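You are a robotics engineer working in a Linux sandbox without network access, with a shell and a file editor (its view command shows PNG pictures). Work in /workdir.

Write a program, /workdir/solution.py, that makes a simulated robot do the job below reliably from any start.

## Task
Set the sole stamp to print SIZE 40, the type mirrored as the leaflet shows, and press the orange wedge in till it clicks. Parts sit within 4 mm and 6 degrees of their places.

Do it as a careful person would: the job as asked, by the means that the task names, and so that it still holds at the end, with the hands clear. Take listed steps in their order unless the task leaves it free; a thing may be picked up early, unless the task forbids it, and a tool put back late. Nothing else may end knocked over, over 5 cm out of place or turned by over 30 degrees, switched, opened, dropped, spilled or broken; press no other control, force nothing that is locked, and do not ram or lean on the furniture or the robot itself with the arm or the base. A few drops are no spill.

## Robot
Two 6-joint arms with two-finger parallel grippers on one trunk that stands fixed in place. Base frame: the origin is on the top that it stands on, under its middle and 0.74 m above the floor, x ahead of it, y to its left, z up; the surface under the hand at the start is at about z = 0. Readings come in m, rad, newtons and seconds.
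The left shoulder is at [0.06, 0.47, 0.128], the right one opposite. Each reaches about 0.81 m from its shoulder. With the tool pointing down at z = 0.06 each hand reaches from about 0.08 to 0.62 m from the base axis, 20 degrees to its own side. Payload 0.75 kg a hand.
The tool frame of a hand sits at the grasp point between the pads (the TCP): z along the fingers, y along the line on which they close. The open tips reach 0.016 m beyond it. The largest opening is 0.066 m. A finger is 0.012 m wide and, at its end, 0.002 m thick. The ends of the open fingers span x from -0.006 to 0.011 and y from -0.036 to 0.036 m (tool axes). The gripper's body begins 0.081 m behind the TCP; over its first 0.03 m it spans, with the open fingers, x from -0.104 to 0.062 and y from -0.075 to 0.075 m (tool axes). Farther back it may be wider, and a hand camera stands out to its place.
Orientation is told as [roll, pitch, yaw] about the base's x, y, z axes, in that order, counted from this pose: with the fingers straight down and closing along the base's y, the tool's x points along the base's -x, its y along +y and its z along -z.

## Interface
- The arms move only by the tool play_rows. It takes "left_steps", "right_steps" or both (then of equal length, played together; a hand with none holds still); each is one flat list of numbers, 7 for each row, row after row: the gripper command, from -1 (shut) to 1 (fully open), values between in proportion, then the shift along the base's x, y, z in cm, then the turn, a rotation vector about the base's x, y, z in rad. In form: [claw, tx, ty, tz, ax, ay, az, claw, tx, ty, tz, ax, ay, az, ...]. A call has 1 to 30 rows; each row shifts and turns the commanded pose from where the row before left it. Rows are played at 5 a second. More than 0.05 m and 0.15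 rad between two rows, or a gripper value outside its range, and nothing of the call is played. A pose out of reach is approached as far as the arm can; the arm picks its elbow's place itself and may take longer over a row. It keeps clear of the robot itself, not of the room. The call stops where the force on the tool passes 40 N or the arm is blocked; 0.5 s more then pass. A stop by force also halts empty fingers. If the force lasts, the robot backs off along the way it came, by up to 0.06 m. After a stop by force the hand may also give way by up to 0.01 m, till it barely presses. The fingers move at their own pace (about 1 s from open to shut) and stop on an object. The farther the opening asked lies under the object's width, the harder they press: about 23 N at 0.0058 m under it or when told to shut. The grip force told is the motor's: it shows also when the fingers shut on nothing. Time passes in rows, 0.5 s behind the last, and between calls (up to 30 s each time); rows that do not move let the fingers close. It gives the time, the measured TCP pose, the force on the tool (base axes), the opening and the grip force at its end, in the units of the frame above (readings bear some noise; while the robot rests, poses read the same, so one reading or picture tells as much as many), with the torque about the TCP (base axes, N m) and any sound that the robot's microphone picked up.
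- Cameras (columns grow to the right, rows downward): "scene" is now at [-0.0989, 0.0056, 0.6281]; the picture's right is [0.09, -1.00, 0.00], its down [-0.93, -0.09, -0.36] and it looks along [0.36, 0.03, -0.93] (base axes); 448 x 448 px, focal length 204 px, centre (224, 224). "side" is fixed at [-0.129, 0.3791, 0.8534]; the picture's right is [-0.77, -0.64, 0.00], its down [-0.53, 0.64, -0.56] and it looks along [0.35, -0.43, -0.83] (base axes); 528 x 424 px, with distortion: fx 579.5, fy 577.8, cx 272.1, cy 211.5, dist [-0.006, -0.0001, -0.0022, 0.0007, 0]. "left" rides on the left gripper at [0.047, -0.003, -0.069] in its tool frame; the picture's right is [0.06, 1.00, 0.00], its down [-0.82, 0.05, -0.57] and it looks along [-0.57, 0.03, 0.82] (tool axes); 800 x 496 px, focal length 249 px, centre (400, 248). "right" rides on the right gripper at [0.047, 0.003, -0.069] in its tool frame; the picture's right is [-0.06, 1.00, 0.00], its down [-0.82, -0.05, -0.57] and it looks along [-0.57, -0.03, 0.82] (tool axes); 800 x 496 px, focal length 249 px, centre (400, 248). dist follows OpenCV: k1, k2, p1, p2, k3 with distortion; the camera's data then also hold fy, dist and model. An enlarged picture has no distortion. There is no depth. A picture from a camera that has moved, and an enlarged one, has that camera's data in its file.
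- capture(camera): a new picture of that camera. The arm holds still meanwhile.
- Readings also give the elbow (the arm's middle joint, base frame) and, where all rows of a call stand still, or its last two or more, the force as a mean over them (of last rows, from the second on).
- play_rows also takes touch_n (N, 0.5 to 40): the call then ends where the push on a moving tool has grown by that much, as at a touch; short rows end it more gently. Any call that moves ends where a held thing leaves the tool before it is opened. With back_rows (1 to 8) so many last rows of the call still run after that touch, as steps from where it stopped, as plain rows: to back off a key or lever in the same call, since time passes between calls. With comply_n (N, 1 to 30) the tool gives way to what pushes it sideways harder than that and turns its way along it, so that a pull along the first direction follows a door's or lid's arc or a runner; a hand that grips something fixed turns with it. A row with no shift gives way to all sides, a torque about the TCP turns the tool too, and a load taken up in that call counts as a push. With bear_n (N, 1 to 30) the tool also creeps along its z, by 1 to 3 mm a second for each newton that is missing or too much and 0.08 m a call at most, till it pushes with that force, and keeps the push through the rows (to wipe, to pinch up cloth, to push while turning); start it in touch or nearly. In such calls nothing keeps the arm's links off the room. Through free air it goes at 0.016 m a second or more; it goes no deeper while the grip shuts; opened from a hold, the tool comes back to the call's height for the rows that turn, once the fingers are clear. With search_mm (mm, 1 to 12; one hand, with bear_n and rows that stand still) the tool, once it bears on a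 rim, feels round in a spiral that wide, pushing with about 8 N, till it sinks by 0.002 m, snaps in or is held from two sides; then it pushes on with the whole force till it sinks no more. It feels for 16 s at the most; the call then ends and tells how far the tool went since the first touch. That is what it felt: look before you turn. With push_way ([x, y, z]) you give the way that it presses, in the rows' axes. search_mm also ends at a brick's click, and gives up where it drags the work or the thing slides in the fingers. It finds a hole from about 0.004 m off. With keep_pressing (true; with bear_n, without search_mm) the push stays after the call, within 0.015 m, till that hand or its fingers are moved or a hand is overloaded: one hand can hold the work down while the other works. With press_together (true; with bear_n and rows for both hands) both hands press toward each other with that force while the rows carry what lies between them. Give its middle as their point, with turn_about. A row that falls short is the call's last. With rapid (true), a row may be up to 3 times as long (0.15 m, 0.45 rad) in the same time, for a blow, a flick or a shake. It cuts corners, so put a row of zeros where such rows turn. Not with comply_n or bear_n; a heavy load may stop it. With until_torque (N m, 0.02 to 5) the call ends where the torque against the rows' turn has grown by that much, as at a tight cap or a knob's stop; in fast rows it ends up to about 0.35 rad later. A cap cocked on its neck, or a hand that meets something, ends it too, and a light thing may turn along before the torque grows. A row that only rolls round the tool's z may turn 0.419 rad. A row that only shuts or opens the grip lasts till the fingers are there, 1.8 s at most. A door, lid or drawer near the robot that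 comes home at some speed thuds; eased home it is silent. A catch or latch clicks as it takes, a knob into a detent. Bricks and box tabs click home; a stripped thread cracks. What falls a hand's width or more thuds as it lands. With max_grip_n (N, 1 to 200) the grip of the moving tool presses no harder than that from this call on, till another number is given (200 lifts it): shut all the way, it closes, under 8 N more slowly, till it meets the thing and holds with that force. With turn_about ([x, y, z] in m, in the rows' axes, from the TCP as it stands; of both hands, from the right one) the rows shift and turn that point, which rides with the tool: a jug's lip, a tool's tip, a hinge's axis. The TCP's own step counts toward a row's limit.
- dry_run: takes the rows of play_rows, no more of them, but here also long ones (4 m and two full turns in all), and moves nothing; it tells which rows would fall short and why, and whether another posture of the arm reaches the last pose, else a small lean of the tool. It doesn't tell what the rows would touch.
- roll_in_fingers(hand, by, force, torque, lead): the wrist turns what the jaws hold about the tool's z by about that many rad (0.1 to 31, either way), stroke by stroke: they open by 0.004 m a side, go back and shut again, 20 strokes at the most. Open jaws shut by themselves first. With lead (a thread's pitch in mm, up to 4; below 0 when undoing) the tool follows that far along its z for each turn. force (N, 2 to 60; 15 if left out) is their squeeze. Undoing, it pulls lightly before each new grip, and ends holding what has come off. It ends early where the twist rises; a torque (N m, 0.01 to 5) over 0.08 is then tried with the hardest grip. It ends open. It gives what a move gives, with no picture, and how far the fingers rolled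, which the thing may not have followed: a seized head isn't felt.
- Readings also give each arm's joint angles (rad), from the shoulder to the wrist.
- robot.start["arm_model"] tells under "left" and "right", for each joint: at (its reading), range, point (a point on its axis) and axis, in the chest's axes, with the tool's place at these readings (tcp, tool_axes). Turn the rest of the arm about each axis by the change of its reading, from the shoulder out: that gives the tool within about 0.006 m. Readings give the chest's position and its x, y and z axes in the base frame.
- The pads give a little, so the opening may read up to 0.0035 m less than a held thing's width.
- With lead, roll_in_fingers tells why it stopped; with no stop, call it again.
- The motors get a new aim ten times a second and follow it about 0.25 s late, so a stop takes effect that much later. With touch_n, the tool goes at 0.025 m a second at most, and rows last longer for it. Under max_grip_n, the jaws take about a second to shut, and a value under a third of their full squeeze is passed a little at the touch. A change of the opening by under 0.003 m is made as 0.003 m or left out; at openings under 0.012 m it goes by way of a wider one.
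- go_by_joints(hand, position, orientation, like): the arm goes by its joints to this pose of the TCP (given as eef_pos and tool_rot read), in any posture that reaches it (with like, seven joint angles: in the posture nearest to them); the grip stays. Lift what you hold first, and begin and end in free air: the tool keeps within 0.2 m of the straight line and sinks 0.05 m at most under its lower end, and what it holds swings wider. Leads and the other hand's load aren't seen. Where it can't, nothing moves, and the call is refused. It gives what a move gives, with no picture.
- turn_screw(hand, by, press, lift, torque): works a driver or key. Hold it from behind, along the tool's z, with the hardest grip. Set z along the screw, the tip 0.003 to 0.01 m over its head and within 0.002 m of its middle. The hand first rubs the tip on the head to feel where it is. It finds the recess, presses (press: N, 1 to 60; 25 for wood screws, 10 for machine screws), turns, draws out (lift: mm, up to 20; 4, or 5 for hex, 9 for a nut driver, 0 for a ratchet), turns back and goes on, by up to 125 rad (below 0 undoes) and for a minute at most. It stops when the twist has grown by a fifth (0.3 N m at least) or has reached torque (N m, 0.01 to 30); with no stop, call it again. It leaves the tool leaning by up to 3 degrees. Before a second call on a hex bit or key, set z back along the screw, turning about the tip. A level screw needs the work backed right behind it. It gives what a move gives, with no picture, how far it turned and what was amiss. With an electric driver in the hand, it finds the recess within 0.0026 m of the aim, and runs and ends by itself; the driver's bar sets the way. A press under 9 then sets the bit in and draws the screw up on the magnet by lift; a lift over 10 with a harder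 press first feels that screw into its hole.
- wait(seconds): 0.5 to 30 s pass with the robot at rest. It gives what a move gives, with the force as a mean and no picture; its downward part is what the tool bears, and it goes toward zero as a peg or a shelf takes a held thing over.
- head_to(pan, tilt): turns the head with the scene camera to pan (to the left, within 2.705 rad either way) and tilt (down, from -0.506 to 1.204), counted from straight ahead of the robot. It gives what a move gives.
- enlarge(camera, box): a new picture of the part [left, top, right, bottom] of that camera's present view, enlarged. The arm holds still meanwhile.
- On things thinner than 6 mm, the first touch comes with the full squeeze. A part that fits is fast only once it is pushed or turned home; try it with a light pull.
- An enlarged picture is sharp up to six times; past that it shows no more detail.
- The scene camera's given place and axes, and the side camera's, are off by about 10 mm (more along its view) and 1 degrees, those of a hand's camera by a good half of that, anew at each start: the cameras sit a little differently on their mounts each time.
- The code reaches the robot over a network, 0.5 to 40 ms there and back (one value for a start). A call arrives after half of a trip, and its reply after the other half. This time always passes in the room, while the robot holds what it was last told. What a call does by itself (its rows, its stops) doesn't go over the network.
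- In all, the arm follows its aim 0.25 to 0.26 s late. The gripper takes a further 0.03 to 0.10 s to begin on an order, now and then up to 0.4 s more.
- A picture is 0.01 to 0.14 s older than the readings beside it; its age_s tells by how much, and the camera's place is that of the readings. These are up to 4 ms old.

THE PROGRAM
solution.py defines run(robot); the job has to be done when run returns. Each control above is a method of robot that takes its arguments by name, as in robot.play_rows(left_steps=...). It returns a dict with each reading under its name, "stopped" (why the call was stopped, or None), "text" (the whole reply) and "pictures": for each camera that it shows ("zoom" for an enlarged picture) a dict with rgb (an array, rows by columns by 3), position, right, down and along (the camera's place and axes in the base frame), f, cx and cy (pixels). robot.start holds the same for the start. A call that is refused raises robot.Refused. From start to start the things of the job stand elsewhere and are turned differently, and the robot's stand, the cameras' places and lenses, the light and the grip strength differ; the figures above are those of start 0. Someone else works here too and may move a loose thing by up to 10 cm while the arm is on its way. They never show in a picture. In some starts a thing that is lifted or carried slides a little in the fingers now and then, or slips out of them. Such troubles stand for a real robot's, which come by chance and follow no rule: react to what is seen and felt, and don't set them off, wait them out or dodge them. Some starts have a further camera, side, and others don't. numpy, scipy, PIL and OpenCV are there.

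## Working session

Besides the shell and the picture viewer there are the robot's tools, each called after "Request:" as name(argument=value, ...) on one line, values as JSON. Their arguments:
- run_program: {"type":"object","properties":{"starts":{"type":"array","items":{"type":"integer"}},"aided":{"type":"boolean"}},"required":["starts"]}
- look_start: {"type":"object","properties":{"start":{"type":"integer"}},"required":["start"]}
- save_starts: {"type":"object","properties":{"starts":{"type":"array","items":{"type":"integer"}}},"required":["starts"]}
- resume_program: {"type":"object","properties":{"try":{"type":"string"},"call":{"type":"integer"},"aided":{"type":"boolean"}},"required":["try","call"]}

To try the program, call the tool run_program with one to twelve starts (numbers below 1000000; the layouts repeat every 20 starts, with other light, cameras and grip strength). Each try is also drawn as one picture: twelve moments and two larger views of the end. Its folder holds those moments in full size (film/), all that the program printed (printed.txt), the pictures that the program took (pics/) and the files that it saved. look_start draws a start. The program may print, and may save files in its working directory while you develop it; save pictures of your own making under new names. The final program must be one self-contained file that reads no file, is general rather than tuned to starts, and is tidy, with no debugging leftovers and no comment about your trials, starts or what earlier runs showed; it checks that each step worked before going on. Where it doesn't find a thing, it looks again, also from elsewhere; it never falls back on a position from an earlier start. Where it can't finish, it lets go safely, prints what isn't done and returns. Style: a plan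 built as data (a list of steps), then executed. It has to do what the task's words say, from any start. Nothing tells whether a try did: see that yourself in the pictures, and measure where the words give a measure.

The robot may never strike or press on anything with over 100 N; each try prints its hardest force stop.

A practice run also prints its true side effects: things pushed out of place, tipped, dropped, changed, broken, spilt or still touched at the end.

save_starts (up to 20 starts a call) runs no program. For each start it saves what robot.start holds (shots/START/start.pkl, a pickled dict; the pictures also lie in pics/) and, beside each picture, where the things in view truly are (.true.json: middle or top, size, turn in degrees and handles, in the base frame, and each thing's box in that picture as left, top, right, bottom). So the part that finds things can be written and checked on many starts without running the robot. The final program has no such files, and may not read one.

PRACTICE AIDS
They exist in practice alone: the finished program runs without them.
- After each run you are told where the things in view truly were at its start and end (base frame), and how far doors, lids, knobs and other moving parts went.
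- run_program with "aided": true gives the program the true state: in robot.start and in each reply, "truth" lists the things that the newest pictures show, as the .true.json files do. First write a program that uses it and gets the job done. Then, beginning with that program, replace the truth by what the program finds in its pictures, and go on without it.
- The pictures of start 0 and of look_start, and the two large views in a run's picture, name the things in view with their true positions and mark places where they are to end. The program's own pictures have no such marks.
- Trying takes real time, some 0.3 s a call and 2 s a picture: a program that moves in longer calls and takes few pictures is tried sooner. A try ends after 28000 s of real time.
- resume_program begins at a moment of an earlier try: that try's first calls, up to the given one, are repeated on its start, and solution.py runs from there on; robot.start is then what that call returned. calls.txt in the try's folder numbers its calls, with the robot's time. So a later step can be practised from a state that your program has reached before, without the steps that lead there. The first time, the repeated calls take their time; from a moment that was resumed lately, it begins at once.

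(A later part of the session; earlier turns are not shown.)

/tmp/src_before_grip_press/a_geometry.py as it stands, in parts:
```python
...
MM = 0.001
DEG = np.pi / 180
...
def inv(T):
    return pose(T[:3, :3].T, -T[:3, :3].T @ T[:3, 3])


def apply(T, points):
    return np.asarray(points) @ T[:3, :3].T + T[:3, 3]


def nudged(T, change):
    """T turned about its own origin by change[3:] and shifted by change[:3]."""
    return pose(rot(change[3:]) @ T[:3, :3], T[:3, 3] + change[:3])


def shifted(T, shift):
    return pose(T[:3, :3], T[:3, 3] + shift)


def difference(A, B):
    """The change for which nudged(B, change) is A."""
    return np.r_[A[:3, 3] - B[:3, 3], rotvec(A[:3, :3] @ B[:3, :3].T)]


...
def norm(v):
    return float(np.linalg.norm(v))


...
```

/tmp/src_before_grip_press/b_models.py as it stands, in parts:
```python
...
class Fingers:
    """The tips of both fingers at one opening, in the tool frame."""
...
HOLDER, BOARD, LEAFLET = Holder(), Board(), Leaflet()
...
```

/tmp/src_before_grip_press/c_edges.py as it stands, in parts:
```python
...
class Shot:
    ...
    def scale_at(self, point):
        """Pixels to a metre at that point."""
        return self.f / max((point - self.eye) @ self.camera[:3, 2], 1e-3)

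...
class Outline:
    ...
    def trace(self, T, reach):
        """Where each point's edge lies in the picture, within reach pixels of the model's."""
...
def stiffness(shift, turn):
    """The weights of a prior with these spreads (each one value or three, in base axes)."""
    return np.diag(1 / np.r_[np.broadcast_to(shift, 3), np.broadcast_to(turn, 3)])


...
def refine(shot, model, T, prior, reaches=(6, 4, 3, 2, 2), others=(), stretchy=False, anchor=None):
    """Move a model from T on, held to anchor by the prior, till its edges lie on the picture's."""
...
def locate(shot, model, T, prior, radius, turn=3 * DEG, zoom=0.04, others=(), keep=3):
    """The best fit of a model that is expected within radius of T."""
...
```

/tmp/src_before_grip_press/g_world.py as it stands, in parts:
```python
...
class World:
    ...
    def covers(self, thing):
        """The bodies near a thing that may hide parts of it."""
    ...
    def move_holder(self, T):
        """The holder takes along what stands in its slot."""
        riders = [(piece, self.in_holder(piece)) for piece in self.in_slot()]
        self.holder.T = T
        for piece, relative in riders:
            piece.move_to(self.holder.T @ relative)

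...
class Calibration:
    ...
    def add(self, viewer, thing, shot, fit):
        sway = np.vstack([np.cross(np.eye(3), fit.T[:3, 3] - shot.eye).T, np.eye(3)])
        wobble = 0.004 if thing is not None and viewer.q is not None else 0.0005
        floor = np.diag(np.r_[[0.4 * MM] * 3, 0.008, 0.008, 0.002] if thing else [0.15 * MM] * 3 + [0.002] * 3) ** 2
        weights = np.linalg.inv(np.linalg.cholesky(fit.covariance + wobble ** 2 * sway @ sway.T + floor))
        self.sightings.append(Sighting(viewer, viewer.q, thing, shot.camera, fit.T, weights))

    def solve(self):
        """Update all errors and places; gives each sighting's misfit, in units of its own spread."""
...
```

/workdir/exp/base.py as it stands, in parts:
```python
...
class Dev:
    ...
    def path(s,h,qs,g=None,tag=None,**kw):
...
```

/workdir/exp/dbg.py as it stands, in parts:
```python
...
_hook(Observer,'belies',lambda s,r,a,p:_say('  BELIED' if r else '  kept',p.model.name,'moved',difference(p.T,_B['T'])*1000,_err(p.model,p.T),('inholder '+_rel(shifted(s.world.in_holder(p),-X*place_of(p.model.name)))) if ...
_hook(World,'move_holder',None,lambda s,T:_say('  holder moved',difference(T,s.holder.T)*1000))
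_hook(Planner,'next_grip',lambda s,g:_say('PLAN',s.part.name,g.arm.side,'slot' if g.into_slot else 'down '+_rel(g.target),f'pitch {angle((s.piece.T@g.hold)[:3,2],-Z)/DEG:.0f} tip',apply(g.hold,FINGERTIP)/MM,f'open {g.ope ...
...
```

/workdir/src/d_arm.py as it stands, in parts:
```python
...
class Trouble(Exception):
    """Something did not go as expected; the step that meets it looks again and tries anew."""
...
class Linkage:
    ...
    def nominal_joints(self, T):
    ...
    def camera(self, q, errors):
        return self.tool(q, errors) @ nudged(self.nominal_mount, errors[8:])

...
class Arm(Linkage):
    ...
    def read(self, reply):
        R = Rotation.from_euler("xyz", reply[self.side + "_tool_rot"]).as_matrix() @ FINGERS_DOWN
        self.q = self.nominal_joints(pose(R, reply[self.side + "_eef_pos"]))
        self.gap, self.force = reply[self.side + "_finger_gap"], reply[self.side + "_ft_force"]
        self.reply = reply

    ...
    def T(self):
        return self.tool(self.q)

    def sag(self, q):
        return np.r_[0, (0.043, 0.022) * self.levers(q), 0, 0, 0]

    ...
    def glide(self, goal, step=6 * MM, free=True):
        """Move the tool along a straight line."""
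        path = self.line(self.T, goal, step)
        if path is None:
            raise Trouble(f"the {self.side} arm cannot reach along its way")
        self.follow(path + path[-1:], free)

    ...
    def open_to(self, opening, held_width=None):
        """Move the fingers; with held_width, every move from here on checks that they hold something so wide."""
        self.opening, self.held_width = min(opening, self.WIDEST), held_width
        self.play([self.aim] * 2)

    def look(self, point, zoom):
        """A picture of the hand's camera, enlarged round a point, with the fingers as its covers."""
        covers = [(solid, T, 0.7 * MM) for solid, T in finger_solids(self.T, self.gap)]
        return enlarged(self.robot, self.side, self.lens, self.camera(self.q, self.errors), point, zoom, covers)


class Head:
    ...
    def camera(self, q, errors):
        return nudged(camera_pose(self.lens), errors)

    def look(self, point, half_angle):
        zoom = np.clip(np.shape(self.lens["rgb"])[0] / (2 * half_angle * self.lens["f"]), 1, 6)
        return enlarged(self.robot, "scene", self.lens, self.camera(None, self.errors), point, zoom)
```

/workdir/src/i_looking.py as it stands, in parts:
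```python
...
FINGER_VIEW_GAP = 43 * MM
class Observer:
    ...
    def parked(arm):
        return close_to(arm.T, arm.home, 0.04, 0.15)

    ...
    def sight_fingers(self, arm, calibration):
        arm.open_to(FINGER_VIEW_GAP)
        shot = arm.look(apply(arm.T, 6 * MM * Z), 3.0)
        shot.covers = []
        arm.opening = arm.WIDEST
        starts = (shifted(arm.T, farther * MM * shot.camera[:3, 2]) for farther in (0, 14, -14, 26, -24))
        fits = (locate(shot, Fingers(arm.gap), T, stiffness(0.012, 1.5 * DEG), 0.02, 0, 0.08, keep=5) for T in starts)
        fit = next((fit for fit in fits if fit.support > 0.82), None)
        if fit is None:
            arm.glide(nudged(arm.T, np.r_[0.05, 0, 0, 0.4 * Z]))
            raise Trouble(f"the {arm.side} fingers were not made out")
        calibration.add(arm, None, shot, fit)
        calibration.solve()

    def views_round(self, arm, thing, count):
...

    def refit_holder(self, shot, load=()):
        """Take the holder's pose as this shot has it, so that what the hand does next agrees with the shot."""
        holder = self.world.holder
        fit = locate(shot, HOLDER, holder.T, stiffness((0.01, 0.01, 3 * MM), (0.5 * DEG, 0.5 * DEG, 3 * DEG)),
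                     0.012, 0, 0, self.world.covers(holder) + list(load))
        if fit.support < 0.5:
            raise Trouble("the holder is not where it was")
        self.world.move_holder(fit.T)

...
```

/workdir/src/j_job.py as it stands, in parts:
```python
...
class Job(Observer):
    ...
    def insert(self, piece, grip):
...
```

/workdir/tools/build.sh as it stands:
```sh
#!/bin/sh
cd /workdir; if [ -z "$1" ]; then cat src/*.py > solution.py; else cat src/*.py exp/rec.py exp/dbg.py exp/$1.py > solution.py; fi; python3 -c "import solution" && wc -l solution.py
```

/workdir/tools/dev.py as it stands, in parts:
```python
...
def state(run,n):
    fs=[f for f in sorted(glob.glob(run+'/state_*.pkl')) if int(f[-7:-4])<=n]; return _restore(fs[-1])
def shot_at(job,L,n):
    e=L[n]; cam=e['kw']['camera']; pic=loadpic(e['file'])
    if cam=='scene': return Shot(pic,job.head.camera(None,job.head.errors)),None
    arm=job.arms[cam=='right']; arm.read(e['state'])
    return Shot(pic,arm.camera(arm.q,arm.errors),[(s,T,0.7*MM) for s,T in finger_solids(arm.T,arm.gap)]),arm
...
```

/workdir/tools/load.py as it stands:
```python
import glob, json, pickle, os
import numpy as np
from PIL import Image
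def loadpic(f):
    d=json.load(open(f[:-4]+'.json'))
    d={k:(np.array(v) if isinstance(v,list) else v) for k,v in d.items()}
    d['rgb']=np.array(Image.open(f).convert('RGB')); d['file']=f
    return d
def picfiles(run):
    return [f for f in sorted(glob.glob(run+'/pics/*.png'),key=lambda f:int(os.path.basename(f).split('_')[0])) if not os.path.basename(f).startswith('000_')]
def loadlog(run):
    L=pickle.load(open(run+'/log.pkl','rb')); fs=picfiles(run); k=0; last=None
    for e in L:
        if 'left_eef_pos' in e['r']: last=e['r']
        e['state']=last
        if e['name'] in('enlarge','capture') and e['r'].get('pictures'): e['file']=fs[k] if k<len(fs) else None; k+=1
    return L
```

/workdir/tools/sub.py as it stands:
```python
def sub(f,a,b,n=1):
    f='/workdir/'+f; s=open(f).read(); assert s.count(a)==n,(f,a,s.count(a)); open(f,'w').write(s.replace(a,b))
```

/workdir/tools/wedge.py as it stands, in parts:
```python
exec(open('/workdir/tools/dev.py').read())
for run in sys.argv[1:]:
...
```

```bash
cd /workdir && cat > /tmp/h3.py <<'E'
exec(open('/workdir/tools/dev.py').read())
import re
pr=stiffness((0.01, 0.01, 3 * MM), (0.5 * DEG, 0.5 * DEG, 3 * DEG))
for run in ['runs/016_start%d'%s for s in (30,32,34,37,44)]:
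    L=loadlog(run); out=[]
    ns=sorted({int(l[1:l.index(']')]) for l in open(run+'/trace.txt') if 'holder moved' in l})
    H0=state(run,ns[0]).world.holder.T
    for n in ns:
        if L[n]['kw'].get('camera') in (None,'scene'): continue
        job=state(run,n-1); w=job.world; shot,arm=shot_at(job,L,n); H=H0
        others=w.covers(w.holder)
        s=4*MM*shot.scale_at(H[:3,3]); near=refine(shot,HOLDER,H,pr,(s,s,0.6*s,0.3*s+1.5,2.5,2),others)
        far=locate(shot,HOLDER,H,pr,0.012,0,0,others)
        a,b=apply(inv(H),near.T[:3,3])/MM,apply(inv(H),far.T[:3,3])/MM
        out.append(f'{n}:{near.support:.2f}({a[0]:.1f},{a[1]:.1f})'+(f' FAR {far.support:.2f}({b[0]:.1f},{b[1]:.1f})' if norm(a-b)>0.7 else ''))
    print(run,' '.join(out))
E
python3 /tmp/h3.py
```

```text
runs/016_start30 56:0.71(-0.4,1.2) 58:0.52(-0.4,1.4) FAR 0.63(0.9,1.4) 63:0.79(-0.1,1.1) FAR 0.85(2.1,1.2) 71:0.83(-0.7,0.9) 73:0.73(-0.8,1.5) 79:0.85(-0.5,1.1) 92:0.84(-0.3,1.3) 94:0.85(-0.2,1.3) 99:0.89(-0.1,1.1) 122:0.75(-0.6,0.4) 124:0.77(-0.2,1.1) 130:0.80(-0.9,1.0) 170:0.70(-0.2,0.4) 172:0.76(-0.3,0.9) 177:0.86(-0.3,0.5) 202:0.77(-0.2,0.3) 204:0.73(-0.3,0.5) 209:0.80(-0.4,0.5) 219:0.76(3.8,0.3) 221:0.70(-0.3,0.6) FAR 0.72(-16.4,0.6) 226:0.78(-0.6,0.6) 230:0.82(-0.5,1.2) 254:0.89(0.5,1.1) 256:0.66(0.3,1.8) 260:0.80(0.4,1.4) 262:0.87(0.4,1.4) 272:0.87(0.4,1.6) 284:0.87(0.4,1.5) 297:0.87(0.3,1.3) 309:0.82(-0.0,0.6)
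runs/016_start32 96:0.77(-0.3,0.7) FAR 0.80(4.6,0.7) 98:0.69(0.0,0.7) 109:0.75(-0.2,0.6) 113:0.90(-0.2,-0.8) 116:0.72(-0.3,-0.5) 119:0.87(0.2,-0.8) 125:0.76(-0.3,0.5) 132:0.79(-0.3,0.7) FAR 0.80(4.6,0.7) 134:0.71(-0.2,0.7) 139:0.73(0.0,0.8) 162:0.80(-0.1,0.6) 165:0.71(-0.1,0.6) 170:0.76(-0.2,0.8) 211:0.83(-0.4,0.6) 213:0.67(-0.7,0.8) 218:0.75(-0.9,0.7) 228:0.73(-0.3,-0.7) 230:0.75(-0.0,-0.9) 236:0.83(-0.4,-0.7) 276:0.83(1.6,-0.4) FAR 0.82(-2.6,-0.4) 278:0.68(-4.4,-0.7) FAR 0.69(6.4,-0.7) 284:0.78(-0.9,-0.6) 330:0.78(-0.3,-1.0) FAR 0.78(-10.9,-1.0) 332:0.72(-0.4,-1.1) FAR 0.73(-17.1,-1.1) 338:0.83(-0.1,-0.8) 347:0.75(0.3,-1.0) FAR 0.78(-16.6,-1.0) 349:0.73(-0.3,-1.0) 358:0.81(-0.3,-1.0) 363:0.83(-0.3,0.5) 386:0.74(-0.1,0.5) 388:0.80(-0.5,0.6) 393:0.75(-1.3,0.7) 395:0.80(-1.2,0.5) 402:0.79(-0.1,0.5)
runs/016_start34 55:0.77(0.1,0.5) 57:0.76(-0.1,0.3) FAR 0.75(1.4,0.3) 62:0.85(0.2,0.5) 90:0.77(-0.3,0.1) 92:0.83(0.3,0.4) 97:0.87(0.1,-0.1) 122:0.86(0.0,-0.1) 124:0.87(0.0,0.4) 130:0.88(0.6,0.2) FAR 0.88(-0.5,0.2) 214:0.68(-1.7,-2.0) 216:0.75(-1.6,-1.6) 222:0.77(-1.7,-1.8) 236:0.71(-1.9,-1.9) FAR 0.75(-16.8,-1.9) 238:0.73(-1.8,-1.6) 243:0.82(-1.5,-1.7) 254:0.75(-1.7,-1.9) 256:0.79(-1.8,-1.6) 262:0.83(-1.7,-1.6) 272:0.79(1.0,-1.7) FAR 0.84(-17.9,-1.7) 274:0.72(-2.0,-1.6) 279:0.80(-1.8,-1.6) 284:0.82(0.3,-0.3) 312:0.88(0.3,-0.3) 314:0.81(0.2,-0.1) 318:0.86(0.4,-0.3) 322:0.80(-2.4,-1.0) 332:0.77(-2.7,-0.9) 341:0.80(0.1,-0.1) 350:0.85(0.1,-0.2)
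runs/016_start37 52:0.80(0.2,0.3) 54:0.77(0.1,0.4) 63:0.85(0.2,0.5) 77:0.78(-0.3,0.3) 79:0.76(-0.2,0.4) 85:0.86(0.0,0.2) 96:0.83(0.4,0.3) 98:0.85(0.3,0.3) 108:0.88(-0.2,0.0) 118:0.76(-0.8,-0.2) FAR 0.77(-24.9,-0.2) 120:0.79(-0.4,-0.5) 127:0.86(-1.2,-0.4) 137:0.74(-0.3,-0.5) 140:0.70(-0.3,-0.5) 146:0.83(-0.6,-0.4) 186:0.81(-0.5,-0.4) 189:0.74(-0.7,-0.1) 196:0.85(-0.6,-0.5) 233:0.80(3.6,-0.4) FAR 0.84(-10.1,-0.4) 236:0.67(-0.6,-0.2) FAR 0.70(-13.2,-0.2) 243:0.80(-0.6,-0.4) 247:0.79(-1.0,-0.4) 273:0.91(0.8,-0.2) 276:0.88(0.8,0.1) 282:0.83(0.6,-0.2) 286:0.83(-0.5,-0.4) 297:0.77(-0.3,-0.2) FAR 0.86(-1.9,-0.2) 308:0.79(-0.8,-0.0) FAR 0.81(-4.0,-0.0) 320:0.79(-0.7,-0.1) FAR 0.87(-2.3,-0.1) 332:0.77(-0.7,-0.2) FAR 0.88(-2.1,-0.2) 344:0.81(-0.8,0.1) FAR 0.88(-2.1,0.1) 356:0.78(-0.8,0.2) FAR 0.88(-2.1,0.2) 368:0.84(-0.6,0.2) FAR 0.87(-2.2,0.2)
runs/016_start44 54:0.89(-0.5,-1.1) 56:0.70(-3.5,-1.0) FAR 0.79(14.4,-1.0) 61:0.75(-0.3,-0.8) 73:0.84(-3.9,-0.7) FAR 0.82(2.0,-0.7) 75:0.72(-0.2,-0.8) 80:0.76(-0.4,-0.9) 91:0.85(-0.4,-1.0) 95:0.82(-0.2,-0.9) 102:0.81(-0.6,-1.0) 130:0.83(0.1,-0.8) 132:0.78(-0.1,-0.4) 139:0.83(-0.0,-0.5) 142:0.79(-0.1,-0.5) 147:0.84(-0.1,-0.3) 178:0.80(-0.3,-0.6) 180:0.76(0.1,-0.4) 186:0.86(0.1,-0.4) 195:0.81(-0.2,-0.9) 197:0.81(-0.3,-0.7) 202:0.85(-0.1,-0.5) 210:0.85(0.1,-1.0) 213:0.77(0.1,-1.1) 219:0.86(0.3,-0.9) 224:0.88(0.6,-0.4) 250:0.73(-0.2,-0.4) 252:0.67(-0.0,-0.2) 256:0.76(-0.1,-0.3) FAR 0.74(-1.7,-0.3) 258:0.85(-1.4,-0.5) 270:0.77(-0.2,-0.4) FAR 0.85(-1.5,-0.4) 279:0.88(-0.2,0.1)
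```

```bash
cd /workdir && python3 - <<'E'
import sys; sys.path.insert(0,'tools')
from sub import sub
sub('src/i_looking.py','''    def refit_holder(self, shot, load=()):
        """Take the holder's pose as this shot has it, so that what the hand does next agrees with the shot."""
        holder = self.world.holder
        fit = locate(shot, HOLDER, holder.T, stiffness((0.01, 0.01, 3 * MM), (0.5 * DEG, 0.5 * DEG, 3 * DEG)),
                     0.012, 0, 0, self.world.covers(holder) + list(load))
''','''    def refit_holder(self, shot):
        """Take the holder's pose as this shot has it, so that what the hand does next agrees with the shot.

        A shift counts against a fit, since a view along the slot may show neither end.
        """
        T, others = self.world.holder.T, self.world.covers(self.world.holder)
        prior = stiffness((0.01, 0.01, 3 * MM), (0.5 * DEG, 0.5 * DEG, 3 * DEG))
        step = 2.5 * MM * shot.scale_at(T[:3, 3])
        fits = [refine(shot, HOLDER, T, prior, (step, step, 0.6 * step, 3, 2), others)]
        fits += [locate(shot, HOLDER, T, prior, radius, 0, 0, others) for radius in (3 * MM, 12 * MM)]
        fit = max(fits, key=lambda fit: fit.support - 0.02 * norm(fit.T[:3, 3] - T[:3, 3]) / MM)
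''')
E
cat > /tmp/h3.py <<'E'
exec(open('/workdir/tools/dev.py').read())
import time
for run in ['runs/016_start%d'%s for s in (32,37,44)]:
    L=loadlog(run); out=[]
    ns=sorted({int(l[1:l.index(']')]) for l in open(run+'/trace.txt') if 'holder moved' in l})
    H0=state(run,ns[0]).world.holder.T; t=time.time()
    for n in ns:
        if L[n]['kw'].get('camera') in (None,'scene'): continue
        job=state(run,n-1); w=job.world; shot,arm=shot_at(job,L,n); w.move_holder(H0)
        job.refit_holder(shot); a=apply(inv(H0),w.holder.T[:3,3])/MM
        out.append(f'{n}:({a[0]:.1f},{a[1]:.1f})')
    print(run,' '.join(out),time.time()-t)
E
python3 /tmp/h3.py; for r in 34 37 44 29; do echo == $r; grep -B4 -A7 "TROUBLE" runs/016_start$r/trace.txt | cut -c1-210 | head -30; done
```

```text
runs/016_start32 96:(-0.3,0.7) 98:(0.0,0.8) 109:(-0.2,0.6) 113:(-0.2,-0.8) 116:(-0.3,-0.5) 119:(0.2,-0.8) 125:(-0.3,0.5) 132:(0.7,0.7) 134:(-0.2,0.7) 139:(0.0,0.8) 162:(-0.1,0.6) 165:(-0.1,0.6) 170:(-0.2,0.8) 211:(-0.4,0.6) 213:(-0.7,0.8) 218:(-0.9,0.6) 228:(-0.3,-0.7) 230:(-0.0,-0.9) 236:(-0.4,-0.7) 276:(-2.5,-0.4) 278:(-4.4,-0.7) 284:(-0.8,-0.6) 330:(-0.4,-1.0) 332:(-0.4,-1.1) 338:(-0.1,-0.8) 347:(0.3,-1.0) 349:(-0.3,-1.0) 358:(-0.3,-1.0) 363:(-0.3,0.5) 386:(-0.1,0.5) 388:(-0.5,0.6) 393:(-1.3,0.7) 395:(-1.2,0.6) 402:(-0.1,0.4) 12.431982517242432
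runs/016_start37 52:(0.2,0.3) 54:(0.1,0.4) 63:(0.2,0.5) 77:(-0.3,0.3) 79:(-0.2,0.4) 85:(0.0,0.2) 96:(0.4,0.3) 98:(0.3,0.3) 108:(-0.2,0.0) 118:(-0.8,-0.2) 120:(-0.4,-0.5) 127:(-1.2,-0.4) 137:(-0.3,-0.5) 140:(-0.3,-0.5) 146:(-0.6,-0.4) 186:(-0.5,-0.4) 189:(-0.7,-0.1) 196:(-0.6,-0.5) 233:(-0.7,-0.4) 236:(-0.6,-0.2) 243:(-0.6,-0.4) 247:(-1.0,-0.4) 273:(0.8,-0.2) 276:(0.8,0.2) 282:(0.6,-0.2) 286:(-0.6,-0.4) 297:(-1.9,-0.2) 308:(-0.5,-0.0) 320:(-0.4,-0.1) 332:(-2.1,-0.2) 344:(-0.6,0.1) 356:(-2.1,0.2) 368:(-0.6,0.2) 8.587437629699707
runs/016_start44 54:(-0.5,-1.1) 56:(1.5,-0.9) 61:(-0.3,-0.8) 73:(2.0,-0.7) 75:(-0.3,-0.8) 80:(-0.4,-0.9) 91:(-0.4,-1.0) 95:(-0.2,-0.9) 102:(-0.6,-1.0) 130:(0.2,-0.8) 132:(-0.1,-0.4) 139:(-0.0,-0.5) 142:(-0.1,-0.5) 147:(-0.1,-0.3) 178:(-0.3,-0.6) 180:(0.1,-0.4) 186:(0.1,-0.4) 195:(-0.2,-0.9) 197:(-0.3,-0.7) 202:(-0.1,-0.5) 210:(0.1,-1.0) 213:(0.1,-1.1) 219:(0.3,-0.9) 224:(0.6,-0.5) 250:(-0.2,-0.4) 252:(0.0,-0.2) 256:(-0.1,-0.3) 258:(-1.4,-0.5) 270:(-1.5,-0.4) 279:(-0.2,0.0) 6.250877380371094
== 34
[170] examined 3 [ 384.  -109.7    2.6] up[1 0 0] lean0.0 hd11.1 3:x+1=0.49 3:x-1=0.49 3:z-1=0.33 moved [  -22.1    -5.3   -10.4  2045.6   576.2 -2114.2] ERR[  79.  -383.7  -18.4] tilt 90/0 
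[170] inspect E
[172] examined R [ 380.3 -221.    21. ] up[0 0 1] lean0.0 hd-90.5 R:z+1=0.73 E:z+1=0.35 R:y-1=0.12 moved [ -1.1   3.3  -0.    0.    0.  -13.5] ERR[ 3.3 -1.   0. ] tilt 0/0 
[172] inspect E
[174] TROUBLE the E is not where it was
[174] LETGO None
[177]   survey E [ 386.8 -111.2    7. ] up[-1  0  0] lean0.0 hd94.4 E:x-1=0.75 L:x-1=0.61 E:x+1=0.40 True ERR[ 4.8 -3.2  0. ] tilt 90/90
[177]   gone R
[177] PLAN E right down [ 404. -108.    7.] up[-1  0  0] lean0.0 hd-175.6 pitch 0 tip [ 2.5  0.  -8. ] open 30 cost 3.2
[180] examined E [ 384.7 -109.9    7. ] up[-1  0  0] lean0.0 hd-176.2 E:x-1=0.90 0:x-1=0.73 S:x-1=0.70 moved [-2.1  1.3 -0.  -0.   0.  -6.8] ERR[ 2.7 -1.9  0. ] tilt 90/90 
[180]   kept S moved [-0.8 -1.3  0.  -0.   0.   9. ] ERR[ 3.1 -2.   0. ] tilt 0/0 
[182]   settled [ -0.1  -0.7   0.1 -10.4   6.2   0.6]
--
[341]   kept Z moved [ 0.4 -0.  -0.   3.2  0.1 11.1] ERR[ 4.7 -4.2 -0.1] tilt 0/0 inholder [0.7 0.4 1. ] up[0 0 1] lean0.5 hd0.2
[341]   kept I moved [ 0.2  0.7 -0.1  3.2  0.1  9.2] ERR[ 4.7 -3.8 -0.1] tilt 0/0 inholder [0.4 0.2 1. ] up[0 0 1] lean0.5 hd0.0
[341]   kept S moved [ 0.2  0.7 -0.1  3.2  0.1 -4. ] ERR[ 4.9 -3.5 -0.1] tilt 0/0 inholder [0.7 0.1 1. ] up[0 0 1] lean0.5 hd-1.4
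[341]   kept wedge moved [ 0.2  0.1 -0.2  3.2  0.1 -2.8] ERR[ 4.1 -3.4 -0.1] tilt 0/0 inholder [ 2.9 -0.3  5. ] up[0 0 1] lean0.5 hd-0.3
[341] TROUBLE the row is not as it should be
[341] LETGO None
[347]   gone spacer
[347] CHECK ('0', '4', 'spacer', 'E', 'Z', 'I', 'S', 'wedge')
[350]   holder moved [-0.1  0.1 -0.1 -0.7  2.2  0.5]
[350]   kept 0 moved [-0.1 -0.   0.1  0.7 -2.2  2.4] ERR[ 5.2 -3.8 -0.2] tilt 0/0 inholder [ 0.1 -0.8  1. ] up[0 0 1] lean0.6 hd0.7
[350]   kept 4 moved [ 0.1  0.   0.   0.7 -2.2 -2.9] ERR[ 5.2 -4.1 -0.2] tilt 0/0 inholder [ 0.5 -0.6  1. ] up[0 0 1] lean0.6 hd0.2
[350]   kept E moved [-0.  -0.1  0.   0.7 -2.2  1.2] ERR[ 4.7 -3.5 -0.2] tilt 0/0 inholder [0.5 0.4 1. ] up[0 0 1] lean0.6 hd0.0
[350]   kept Z moved [-0.   0.2 -0.   0.7 -2.2  0.2] ERR[ 4.6 -3.9 -0.2] tilt 0/0 inholder [0.5 0.3 1. ] up[0 0 1] lean0.6 hd0.2
[350]   kept I moved [-0.1  0.  -0.   0.7 -2.2 -1.1] ERR[ 4.6 -3.7 -0.2] tilt 0/0 inholder [0.4 0.1 1. ] up[0 0 1] lean0.6 hd-0.0
[350]   kept S moved [-0.  -0.  -0.   0.7 -2.2 -1.7] ERR[ 4.7 -3.4 -0.2] tilt 0/0 inholder [0.8 0.1 1. ] up[0 0 1] lean0.6 hd-1.5
[350]   kept wedge moved [-0.   0.  -0.1  0.7 -2.2  0.3] ERR[ 4.  -3.3 -0.2] tilt 0/0 inholder [ 2.9 -0.3  5. ] up[0 0 1] lean0.6 hd-0.3
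[350] TROUBLE the row is not as it should be
== 37
[196]   kept spacer moved [ 0.2  0.2 -0.1 -2.7  1.5  2.5] ERR[-2.2  3.7 -0.3] tilt 0/0 inholder [ 0.2 -0.1 -0.5] up[0 0 1] lean0.2 hd-180.0
[196] inspect S
[198] examined S [ 265.3 -110.3    8. ] up[-1  0  0] lean0.0 hd-78.7 S:x-1=0.74 S:x+1=0.15 E:x-1=0.15 moved [ 0.5 -0.8  0.  -0.   0.   0.5] ERR[0.3 0.7 0. ] tilt 90/90 
[198] PLAN S right down [272. -96.  13.] up[0 0 1] lean0.0 hd88.5 pitch 38 tip [0. 0. 5.] open 36 cost 0.8
[201] TROUBLE the S is not where it was
[201] LETGO None
[204]   survey S [232.9 -64.5   8. ] up[-1  0  0] lean0.0 hd26.5 S:x-1=0.81 0:x-1=0.80 Z:x-1=0.75 False ERR[-1.1  0.5  0. ] tilt 90/90
[204] inspect S
[207] examined S [233.5 -65.4   8. ] up[-1  0  0] lean0.0 hd101.6 S:x-1=0.77 E:x-1=0.18 E:x+1=0.18 moved [ 0.5 -0.9 -0.  -0.   0.  -1.4] ERR[-0.5 -0.4 -0. ] tilt 90/90 
[207] PLAN S left down [236. -60.  13.] up[0 0 1] lean0.0 hd-31.4 pitch 44 tip [0. 0. 1.] open 36 cost 1.2
[212] examined S [233.5 -65.2   8. ] up[-1  0  0] lean0.0 hd89.7 S:x-1=0.63 0:x+1=0.43 E:x+1=0.43 moved [ 0.   0.1  0.   0.  -0.  -6.1] ERR[-0.5 -0.2 -0. ] tilt 90/90 
[213]   settled [ 0.8  0.5  1.1 -0.  -3.9 -2.1]
== 44
[147]   kept 4 moved [ 0.4 -0.4 -0.1  4.2 -0.2 -6.8] ERR[ 1.1 -1.9 -0.3] tilt 0/0 inholder [ 0.3 -0.5  1. ] up[0 0 1] lean0.3 hd-0.2
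[147]   kept 0 moved [-0.1 -0.1 -0.2  4.2 -0.2  1.6] ERR[ 0.2 -1.8 -0.3] tilt 0/0 inholder [0.3 0.2 1.1] up[0 0 1] lean0.3 hd0.0
[147]   kept spacer moved [0. 0. 0. 0. 0. 0.] ERR[ 1.1 -1.1 -0.7] tilt 0/0 inholder [ 0.9 -0.3 -0.4] up[0 0 1] lean0.5 hd0.3
[147] PLAN Z right down [ 452. -228.   13.] up[0 0 1] lean0.0 hd56.9 pitch 38 tip [0. 0. 1.] open 36 cost 1.9
[151] TROUBLE the Z is not where it was
[151] LETGO None
[154]   survey Z [ 451.7 -313.4    8.5] up[-1  0  0] lean0.0 hd134.2 Z:x-1=0.85 R:x+1=0.84 R:x-1=0.84 True ERR[-1.3 -3.4 -0.5] tilt 90/90
[154] PLAN Z right down [ 452. -312.   13.] up[0 0 1] lean0.0 hd-29.8 pitch 38 tip [0. 0. 1.] open 36 cost 0.0
[156] examined Z [ 449.2 -312.9    8.5] up[-1  0  0] lean0.0 hd-56.9 Z:x-1=0.72 R:x+1=0.68 R:x-1=0.68 moved [-2.6  0.5 -0.  -0.  -0.   5. ] ERR[-3.8 -2.9 -0.5] tilt 90/90 
[158]   settled [-0.2  0.4  0.1  2.2  3.8  4.1]
[159]   contact glide miss [-0.1  0.2  0.1  4.   1.5  2.8] F [0.5 0.8 2.4]
[159]   settled [-0.1  0.2  0.1  4.   1.5  2.8]
== 29
[281]   contact glide miss [-0.3  0.6  0.5  0.3 -0.7 -0.1] F [ 1.2 -1.   3.7]
[281]   settled [-0.3  0.6  0.5  0.3 -0.7 -0.1]
[282]   gap 20.6 asked 0 force 33.1
[286]   load [  -1.6   -0.2   -2.4    0.2 -122.6   -1.6] gap 20.6 ERR[-0.2 -3.5  1.2] tilt 8/3 score 0.74
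[286] TROUBLE the wedge has slid too far in the fingers
[286] LETGO ('wedge', 0.0206)
[287]   gap 20.6 asked 0 force 33.2
[290]   contact glide miss [ 0.8  1.5 -1.3  1.1  4.3  3.7] F [ 1.5 -2.6  4.4]
[291]   gap 35.7 asked 36 force 0.1
[296]   survey wedge [264.6 130.8  16. ] up[-1  0  0] lean0.0 hd43.2 wedge:x-1=0.90 wedge:x-1=0.90 wedge:x+1=0.71 True ERR[-0.4 -1.2  0. ] tilt 90/90
[296] CHECK ('0', '4', 'spacer', 'E', 'Z', 'I', 'S')
[298]   holder moved [ 0.2  0.2 -0.4  1.6 -0.5  1. ]
```

```bash
cd /workdir && awk -F'[][]' '$2>=128 && $2<=212' runs/016_start34/trace.txt | grep -v "settled\|gap " | cut -c1-215; grep -n "survey" runs/016_start34/trace.txt | head -14 | cut -c1-170; awk -F'[][]' '$2>=275 && $2<=286' runs/016_start29/trace.txt | grep -v kept | cut -c1-200
```

```text
[130]   holder moved [-0.1  0.6  0.1 -4.6  1.2 -0.6]
[130]   kept spacer moved [-0.4 -0.3  0.1  5.9  0.5  1.4] ERR[ 5.9 -3.3 -0.8] tilt 0/0 inholder [ 0.9 -0.3 -0.4] up[0 0 1] lean0.3 hd0.1
[130]   kept 4 moved [-0.1  0.3  0.1  2.3  0.2  1.3] ERR[ 5.7 -3.8 -0.3] tilt 0/0 inholder [ 0.7 -0.4  1.2] up[0 0 1] lean0.3 hd-0.0
[130]   kept 0 moved [-0.1  0.2  0.1  2.3  0.2 -1. ] ERR[ 5.9 -4.  -0.3] tilt 0/0 inholder [ 0.8 -0.4  1.3] up[0 0 1] lean0.3 hd0.1
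[130] inspect E
[135] examined E [ 382.8 -107.7    7. ] up[1 0 0] lean0.0 hd13.9 E:x+1=0.63 E:x+1=0.46 L:x+1=0.35 moved [ -2.2   0.4  -0.   -0.    0.  -12.5] ERR[ 2.8 -2.7  0. ] tilt 90/90 
[135] PLAN E right down [ 404. -108.    7.] up[1 0 0] lean0.0 hd133.9 pitch 15 tip [-2.5  0.   1. ] open 36 cost 2.8
[138] examined E [ 384.6 -106.2    7. ] up[1 0 0] lean0.0 hd114.7 E:x+1=0.71 0:x+1=0.54 E:x-1=0.49 moved [ 1.8  1.5 -0.  -0.  -0.  -6.5] ERR[ 4.6 -1.2  0. ] tilt 90/90 
[140]   contact glide miss [ 0.9  0.3  1.7  1.7 -4.4  1.5] F [1.7 2.1 2.9]
[148]   contact glide miss [-0.1  0.9  3.1  1.3  2.  -0. ] F [-2.8 -3.   6.4]
[150] PLAN E right down [ 404. -108.   13.] up[0 0 1] lean0.0 hd-80.2 pitch 44 tip [3. 0. 5.] open 30 cost 5.0
[152] examined E [ 405.4 -106.5    8.5] up[1 0 0] lean6.5 hd-171.4 E:x+1=0.80 0:x+1=0.66 E:x-1=0.63 moved [   1.6    0.5    1.5   17.  -112.5    0.1] ERR[ 5.4 -1.5  1.5] tilt 97/90 
[152] PLAN E right down [ 404. -108.   13.] up[0 0 1] lean0.0 hd-170.1 pitch 53 tip [3. 0. 5.] open 30 cost 6.9
[155] examined E [ 407.4 -106.7    7. ] up[1 0 0] lean0.0 hd154.7 E:x+1=0.73 E:x+1=0.33 E:x-1=0.17 moved [  1.9  -0.2  -1.5 -16.6 112.6  -7.9] ERR[ 7.4 -1.7  0. ] tilt 90/90 
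[157]   contact glide miss [ 0.9  1.9  5.5  3.1 -6.3  5. ] F [-0.2  3.1  7. ]
[166]   contact glide miss [  2.1   3.6   7.2  11.7 -17.    8.7] F [0.  1.7 8.9]
[168] PLAN E right slot pitch 0 tip [1. 0. 3.] open 36 cost 0.5
[170] examined 3 [ 384.  -109.7    2.6] up[1 0 0] lean0.0 hd11.1 3:x+1=0.49 3:x-1=0.49 3:z-1=0.33 moved [  -22.1    -5.3   -10.4  2045.6   576.2 -2114.2] ERR[  79.  -383.7  -18.4] tilt 90/0 
[170] inspect E
[172] examined R [ 380.3 -221.    21. ] up[0 0 1] lean0.0 hd-90.5 R:z+1=0.73 E:z+1=0.35 R:y-1=0.12 moved [ -1.1   3.3  -0.    0.    0.  -13.5] ERR[ 3.3 -1.   0. ] tilt 0/0 
[172] inspect E
[174] TROUBLE the E is not where it was
[174] LETGO None
[177]   survey E [ 386.8 -111.2    7. ] up[-1  0  0] lean0.0 hd94.4 E:x-1=0.75 L:x-1=0.61 E:x+1=0.40 True ERR[ 4.8 -3.2  0. ] tilt 90/90
[177]   gone R
[177] PLAN E right down [ 404. -108.    7.] up[-1  0  0] lean0.0 hd-175.6 pitch 0 tip [ 2.5  0.  -8. ] open 30 cost 3.2
[180] examined E [ 384.7 -109.9    7. ] up[-1  0  0] lean0.0 hd-176.2 E:x-1=0.90 0:x-1=0.73 S:x-1=0.70 moved [-2.1  1.3 -0.  -0.   0.  -6.8] ERR[ 2.7 -1.9  0. ] tilt 90/90 
[180]   kept S moved [-0.8 -1.3  0.  -0.   0.   9. ] ERR[ 3.1 -2.   0. ] tilt 0/0 
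[183]   contact glide miss [ 0.5  0.5 -2.5 -1.6  1.8  3.4] F [1.3 2.9 5.1]
[192]   contact glide miss [-1.5 -0.4  2.2  1.2  3.7 -2.7] F [-0.5  0.3  6.5]
[194] PLAN E right down [ 404. -108.   13.] up[0 0 1] lean0.0 hd-68.0 pitch 44 tip [-3.  0.  5.] open 36 cost 4.8
[196] examined E [ 402.2 -107.4    7. ] up[-1  0  0] lean0.0 hd49.2 E:x-1=0.69 0:x-1=0.56 E:x+1=0.52 moved [-0.3  0.9  0.   0.  -0.   0.6] ERR[ 3.2 -1.4  0. ] tilt 90/90 
[198]   contact glide miss [-0.   0.3 -0.5 -4.1  0.4  4.4] F [-8.3 -3.3  2.7]
[204]   contact glide miss [-0.8 -0.3  2.7 -5.2  1.9  0.2] F [ -7.  -10.5   6.6]
[206] PLAN E right slot pitch 0 tip [1. 0. 3.] open 36 cost 0.5
[208] examined E [ 403.2 -107.7   13. ] up[0 0 1] lean0.0 hd-67.3 E:z+1=0.84 L:z+1=0.37 E:z+1=0.25 moved [-0.   0.6  0.   0.   0.  13.2] ERR[ 3.2 -2.7  0. ] tilt 0/0 
[210]   contact glide miss [-0.2  0.1  0.7 -1.9  0.9 -2.3] F [0.7 1.2 3.3]
19:[43]   survey Z [ 270.5 -245.4   21. ] up[0 0 1] lean0.0 hd148.3 Z:z+1=0.86 7:x-1=0.54 7:x+1=0.54 True ERR[ 4.5 -2.4  0. ] tilt 0/0
20:[43]   survey L [ 309.8 -222.3   21. ] up[0 0 1] lean0.0 hd-90.3 L:z+1=0.85 L:z-1=0.53 L:z-1=0.53 True ERR[ 4.8 -2.3  0. ] tilt 0/0
21:[43]   survey R [ 381.3 -222.5   21. ] up[0 0 1] lean0.0 hd-90.4 R:z+1=0.85 R:z+1=0.84 R:y-1=0.49 True ERR[ 4.3 -2.5  0. ] tilt 0/0
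22:[43]   survey E [ 385. -108.    7.] up[1 0 0] lean0.0 hd-162.1 L:x-1=0.84 L:x+1=0.84 E:x+1=0.82 False ERR[ 5. -3.  0.] tilt 90/90
23:[43]   survey I [ 267.  -173.3   21. ] up[0 0 1] lean0.0 hd104.1 I:z+1=0.86 7:z+1=0.52 I:z-1=0.46 True ERR[ 5.  -2.3  0. ] tilt 0/0
24:[43]   survey S [ 413.5 -164.8   21. ] up[0 0 1] lean0.0 hd76.6 S:z+1=0.86 0:z+1=0.48 S:y+1=0.43 True ERR[ 4.5 -2.8  0. ] tilt 0/0
25:[43]   survey 3 [312.  271.1  21. ] up[0 0 1] lean0.0 hd-90.8 3:z+1=0.90 3:z+1=0.60 3:z-1=0.51 True ERR[ 7.  -2.9  0. ] tilt 0/0
26:[43]   survey 4 [331.8 333.9  11. ] up[ 0 -1  0] lean0.0 hd0.4 4:y-1=0.85 4:y+1=0.85 4:y+1=0.84 True ERR[ 7.8 -3.1  0. ] tilt 90/90
27:[43]   survey 7 [383.5 216.8  21. ] up[0 0 1] lean0.0 hd-90.3 7:z+1=0.84 7:y+1=0.56 7:y-1=0.56 True ERR[ 6.5 -3.2  0. ] tilt 0/0
28:[43]   survey wedge [331.9 135.1  16. ] up[-1  0  0] lean0.0 hd59.6 wedge:x-1=0.93 wedge:x-1=0.92 wedge:x+1=0.70 True ERR[ 5.9 -2.9  0. ] tilt 90/90
29:[43]   survey spacer [301.3 321.9   5. ] up[-1  0  0] lean0.0 hd21.0 spacer:x-1=0.83 spacer:x-1=0.81 spacer:x+1=0.70 False ERR[ 7.3 -3.1  0. ] tilt 90/90
30:[43]   survey 0 [420.7 285.5  21. ] up[0 0 1] lean0.0 hd132.2 0:z+1=0.83 7:z+1=0.29 I:y+1=0.24 True ERR[ 6.7 -3.5  0. ] tilt 0/0
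148:[177]   survey E [ 386.8 -111.2    7. ] up[-1  0  0] lean0.0 hd94.4 E:x-1=0.75 L:x-1=0.61 E:x+1=0.40 True ERR[ 4.8 -3.2  0. ] tilt 90/90
[275]   holder moved [-0.4 -0.3  0.5  5.4 -4.6 -3.3]
[275] PLAN wedge left down [284. 120.  25.] up[0 0 1] lean0.0 hd96.5 pitch 52 tip [0.  0.  5.5] open 36 cost 1.6
[279] examined wedge [265.6 128.   16. ] up[-1  0  0] lean0.0 hd70.4 wedge:x-1=0.92 wedge:x+1=-0.01 moved [ 0.7 -1.3 -0.   0.   0.  -9.7] ERR[-0.4 -3.   0. ] tilt 90/90 
[280]   settled [-0.   0.1  0.1 -5.1 -3.2  1.7]
[281]   contact glide miss [-0.3  0.6  0.5  0.3 -0.7 -0.1] F [ 1.2 -1.   3.7]
[281]   settled [-0.3  0.6  0.5  0.3 -0.7 -0.1]
[282]   gap 20.6 asked 0 force 33.1
[286]   load [  -1.6   -0.2   -2.4    0.2 -122.6   -1.6] gap 20.6 ERR[-0.2 -3.5  1.2] tilt 8/3 score 0.74
[286] TROUBLE the wedge has slid too far in the fingers
[286] LETGO ('wedge', 0.0206)
```

```bash
cd /workdir && cat runs/016_start37/printed.txt | tail -12; tail -4 runs/016_start37/calls.txt; cat > /tmp/p.py <<'E'
exec(open('/workdir/tools/dev.py').read())
run='runs/016_start37'; L=loadlog(run); job=state(run,378)
for arm in job.arms:
    arm.read(L[-1]['r']); print(arm.side,difference(arm.T,arm.home)*1000,job.parked(arm))
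E
python3 /tmp/p.py
```

```text
Trouble: the S is not where it was
Not done: press the wedge in till it clicks; check the locked row; take the hands clear
cpu 124
376 901.6 s play_rows
377 902.9 s play_rows
378 904.2 s play_rows
379 910.7 s play_rows
left [ -3.01   2.11  -3.16   5.03 -11.04   9.98] True
right [ 28.38  12.81  71.91 -91.38 -31.79   5.14] False
```

```bash
cd /workdir && cat > /tmp/p.py <<'E'
exec(open('/workdir/tools/dev.py').read())
run='runs/016_start37'; L=loadlog(run); job=state(run,378)
arm=job.arms[1]; print(arm.lag*1000); print(L[-1]['r']['text'][:300]); print(len(L[-1]['kw']['right_steps'])//7)
print((arm.nominal_joints(arm.aim)-arm.q+arm.sag(arm.q))*1000)
for n in (295,306,318,330,342,354,366,378):
    a=state(run,n).arms[1]; print(n,a.lag[:,0]*1000)
E
python3 /tmp/p.py
```

```text
[[  1.55   4.83]
 [173.51  14.79]
 [-49.61   8.34]
 [ -0.46   1.22]
 [ 26.9    2.73]
 [ -7.92   5.81]]
clock: 910.7
left_eef_pos: [0.2239, 0.4243, 0.2766]
left_tool_rot: [0.014, -0.044, 0.012]
left_ft_force: [-0.3, 0.6, -0.2]
left_ft_torque: [-0.01, 0.01, 0.04]
left_finger_gap: 0.032
left_grip_force: 0.1
left_joint angles: [0.304, -0.632, 0.0, 1.963, -0.028, 1.773, 0.309]
left_elbow: [-0.063, 0.509, 
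29
[  1.55 188.3  -57.95  -0.46  29.63  -7.92]
295 [-0.47 -6.05  8.26  9.11 -3.08  4.35]
306 [-1.48 14.93  5.92  6.23 -0.92 -4.3 ]
318 [-0.94 39.79 -1.38  4.48  3.31 -3.85]
330 [ -0.84  64.27 -13.57   4.48   9.23  -4.82]
342 [ -1.8   86.15 -19.17   4.48  11.72  -6.32]
354 [  1.55 111.32 -22.73  -0.13  13.71  -6.32]
366 [  1.55 140.48 -35.74  -0.13  20.8   -7.92]
378 [  1.55 173.51 -49.61  -0.46  26.9   -7.92]
```

```bash
cd /workdir && python3 - <<'E'
import sys; sys.path.insert(0,'tools')
from sub import sub
sub('src/i_looking.py','''        arm.open_to(FINGER_VIEW_GAP)
        shot = arm.look(apply(arm.T, 6 * MM * Z), 3.0)
        shot.covers = []
        arm.opening = arm.WIDEST
        starts = (shifted(arm.T, farther * MM * shot.camera[:3, 2]) for farther in (0, 14, -14, 26, -24))
        fits = (locate(shot, Fingers(arm.gap), T, stiffness(0.012, 1.5 * DEG), 0.02, 0, 0.08, keep=5) for T in starts)
        fit = next((fit for fit in fits if fit.support > 0.82), None)
        if fit is None:
            arm.glide(nudged(arm.T, np.r_[0.05, 0, 0, 0.4 * Z]))
            raise Trouble(f"the {arm.side} fingers were not made out")
        calibration.add(arm, None, shot, fit)
        calibration.solve()
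''','''        """Find an arm's fingers in its camera's picture, over other ground if the first will not do."""
        arm.open_to(FINGER_VIEW_GAP)
        for spin, least in ((0, 0.82), (0.6, 0.78), (-0.6, 0.7)):
            if spin:
                arm.glide(nudged(arm.home, np.r_[0.04, 0, 0, spin * Z]))
            shot = arm.look(apply(arm.T, 6 * MM * Z), 3.0)
            shot.covers = []
            for farther in (0, 14, -14, 26, -24):
                start = shifted(arm.T, farther * MM * shot.camera[:3, 2])
                fit = locate(shot, Fingers(arm.gap), start, stiffness(0.012, 1.5 * DEG), 0.02, 0, 0.08, keep=5)
                if fit.support > least:
                    arm.opening = arm.WIDEST
                    calibration.add(arm, None, shot, fit)
                    calibration.solve()
                    return
        raise Trouble(f"the {arm.side} fingers were not made out")
''')
E
grep -h "sight .* fingers" runs/016*/trace.txt | awk '{print $5}' | sort | tr '\n' ' '; sh tools/build.sh e6
```

```text
0.58 0.97 0.97 0.97 0.97 0.97 0.97 0.98 0.98 0.98 0.98 0.98 0.98 0.98 0.98 0.98 0.98 0.98 0.98 0.98 0.98 0.98 0.98 0.98 0.98 0.98 0.98 0.98 0.98 0.99 0.99 0.99 0.99 0.99 0.99 0.99 2307 solution.py
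```

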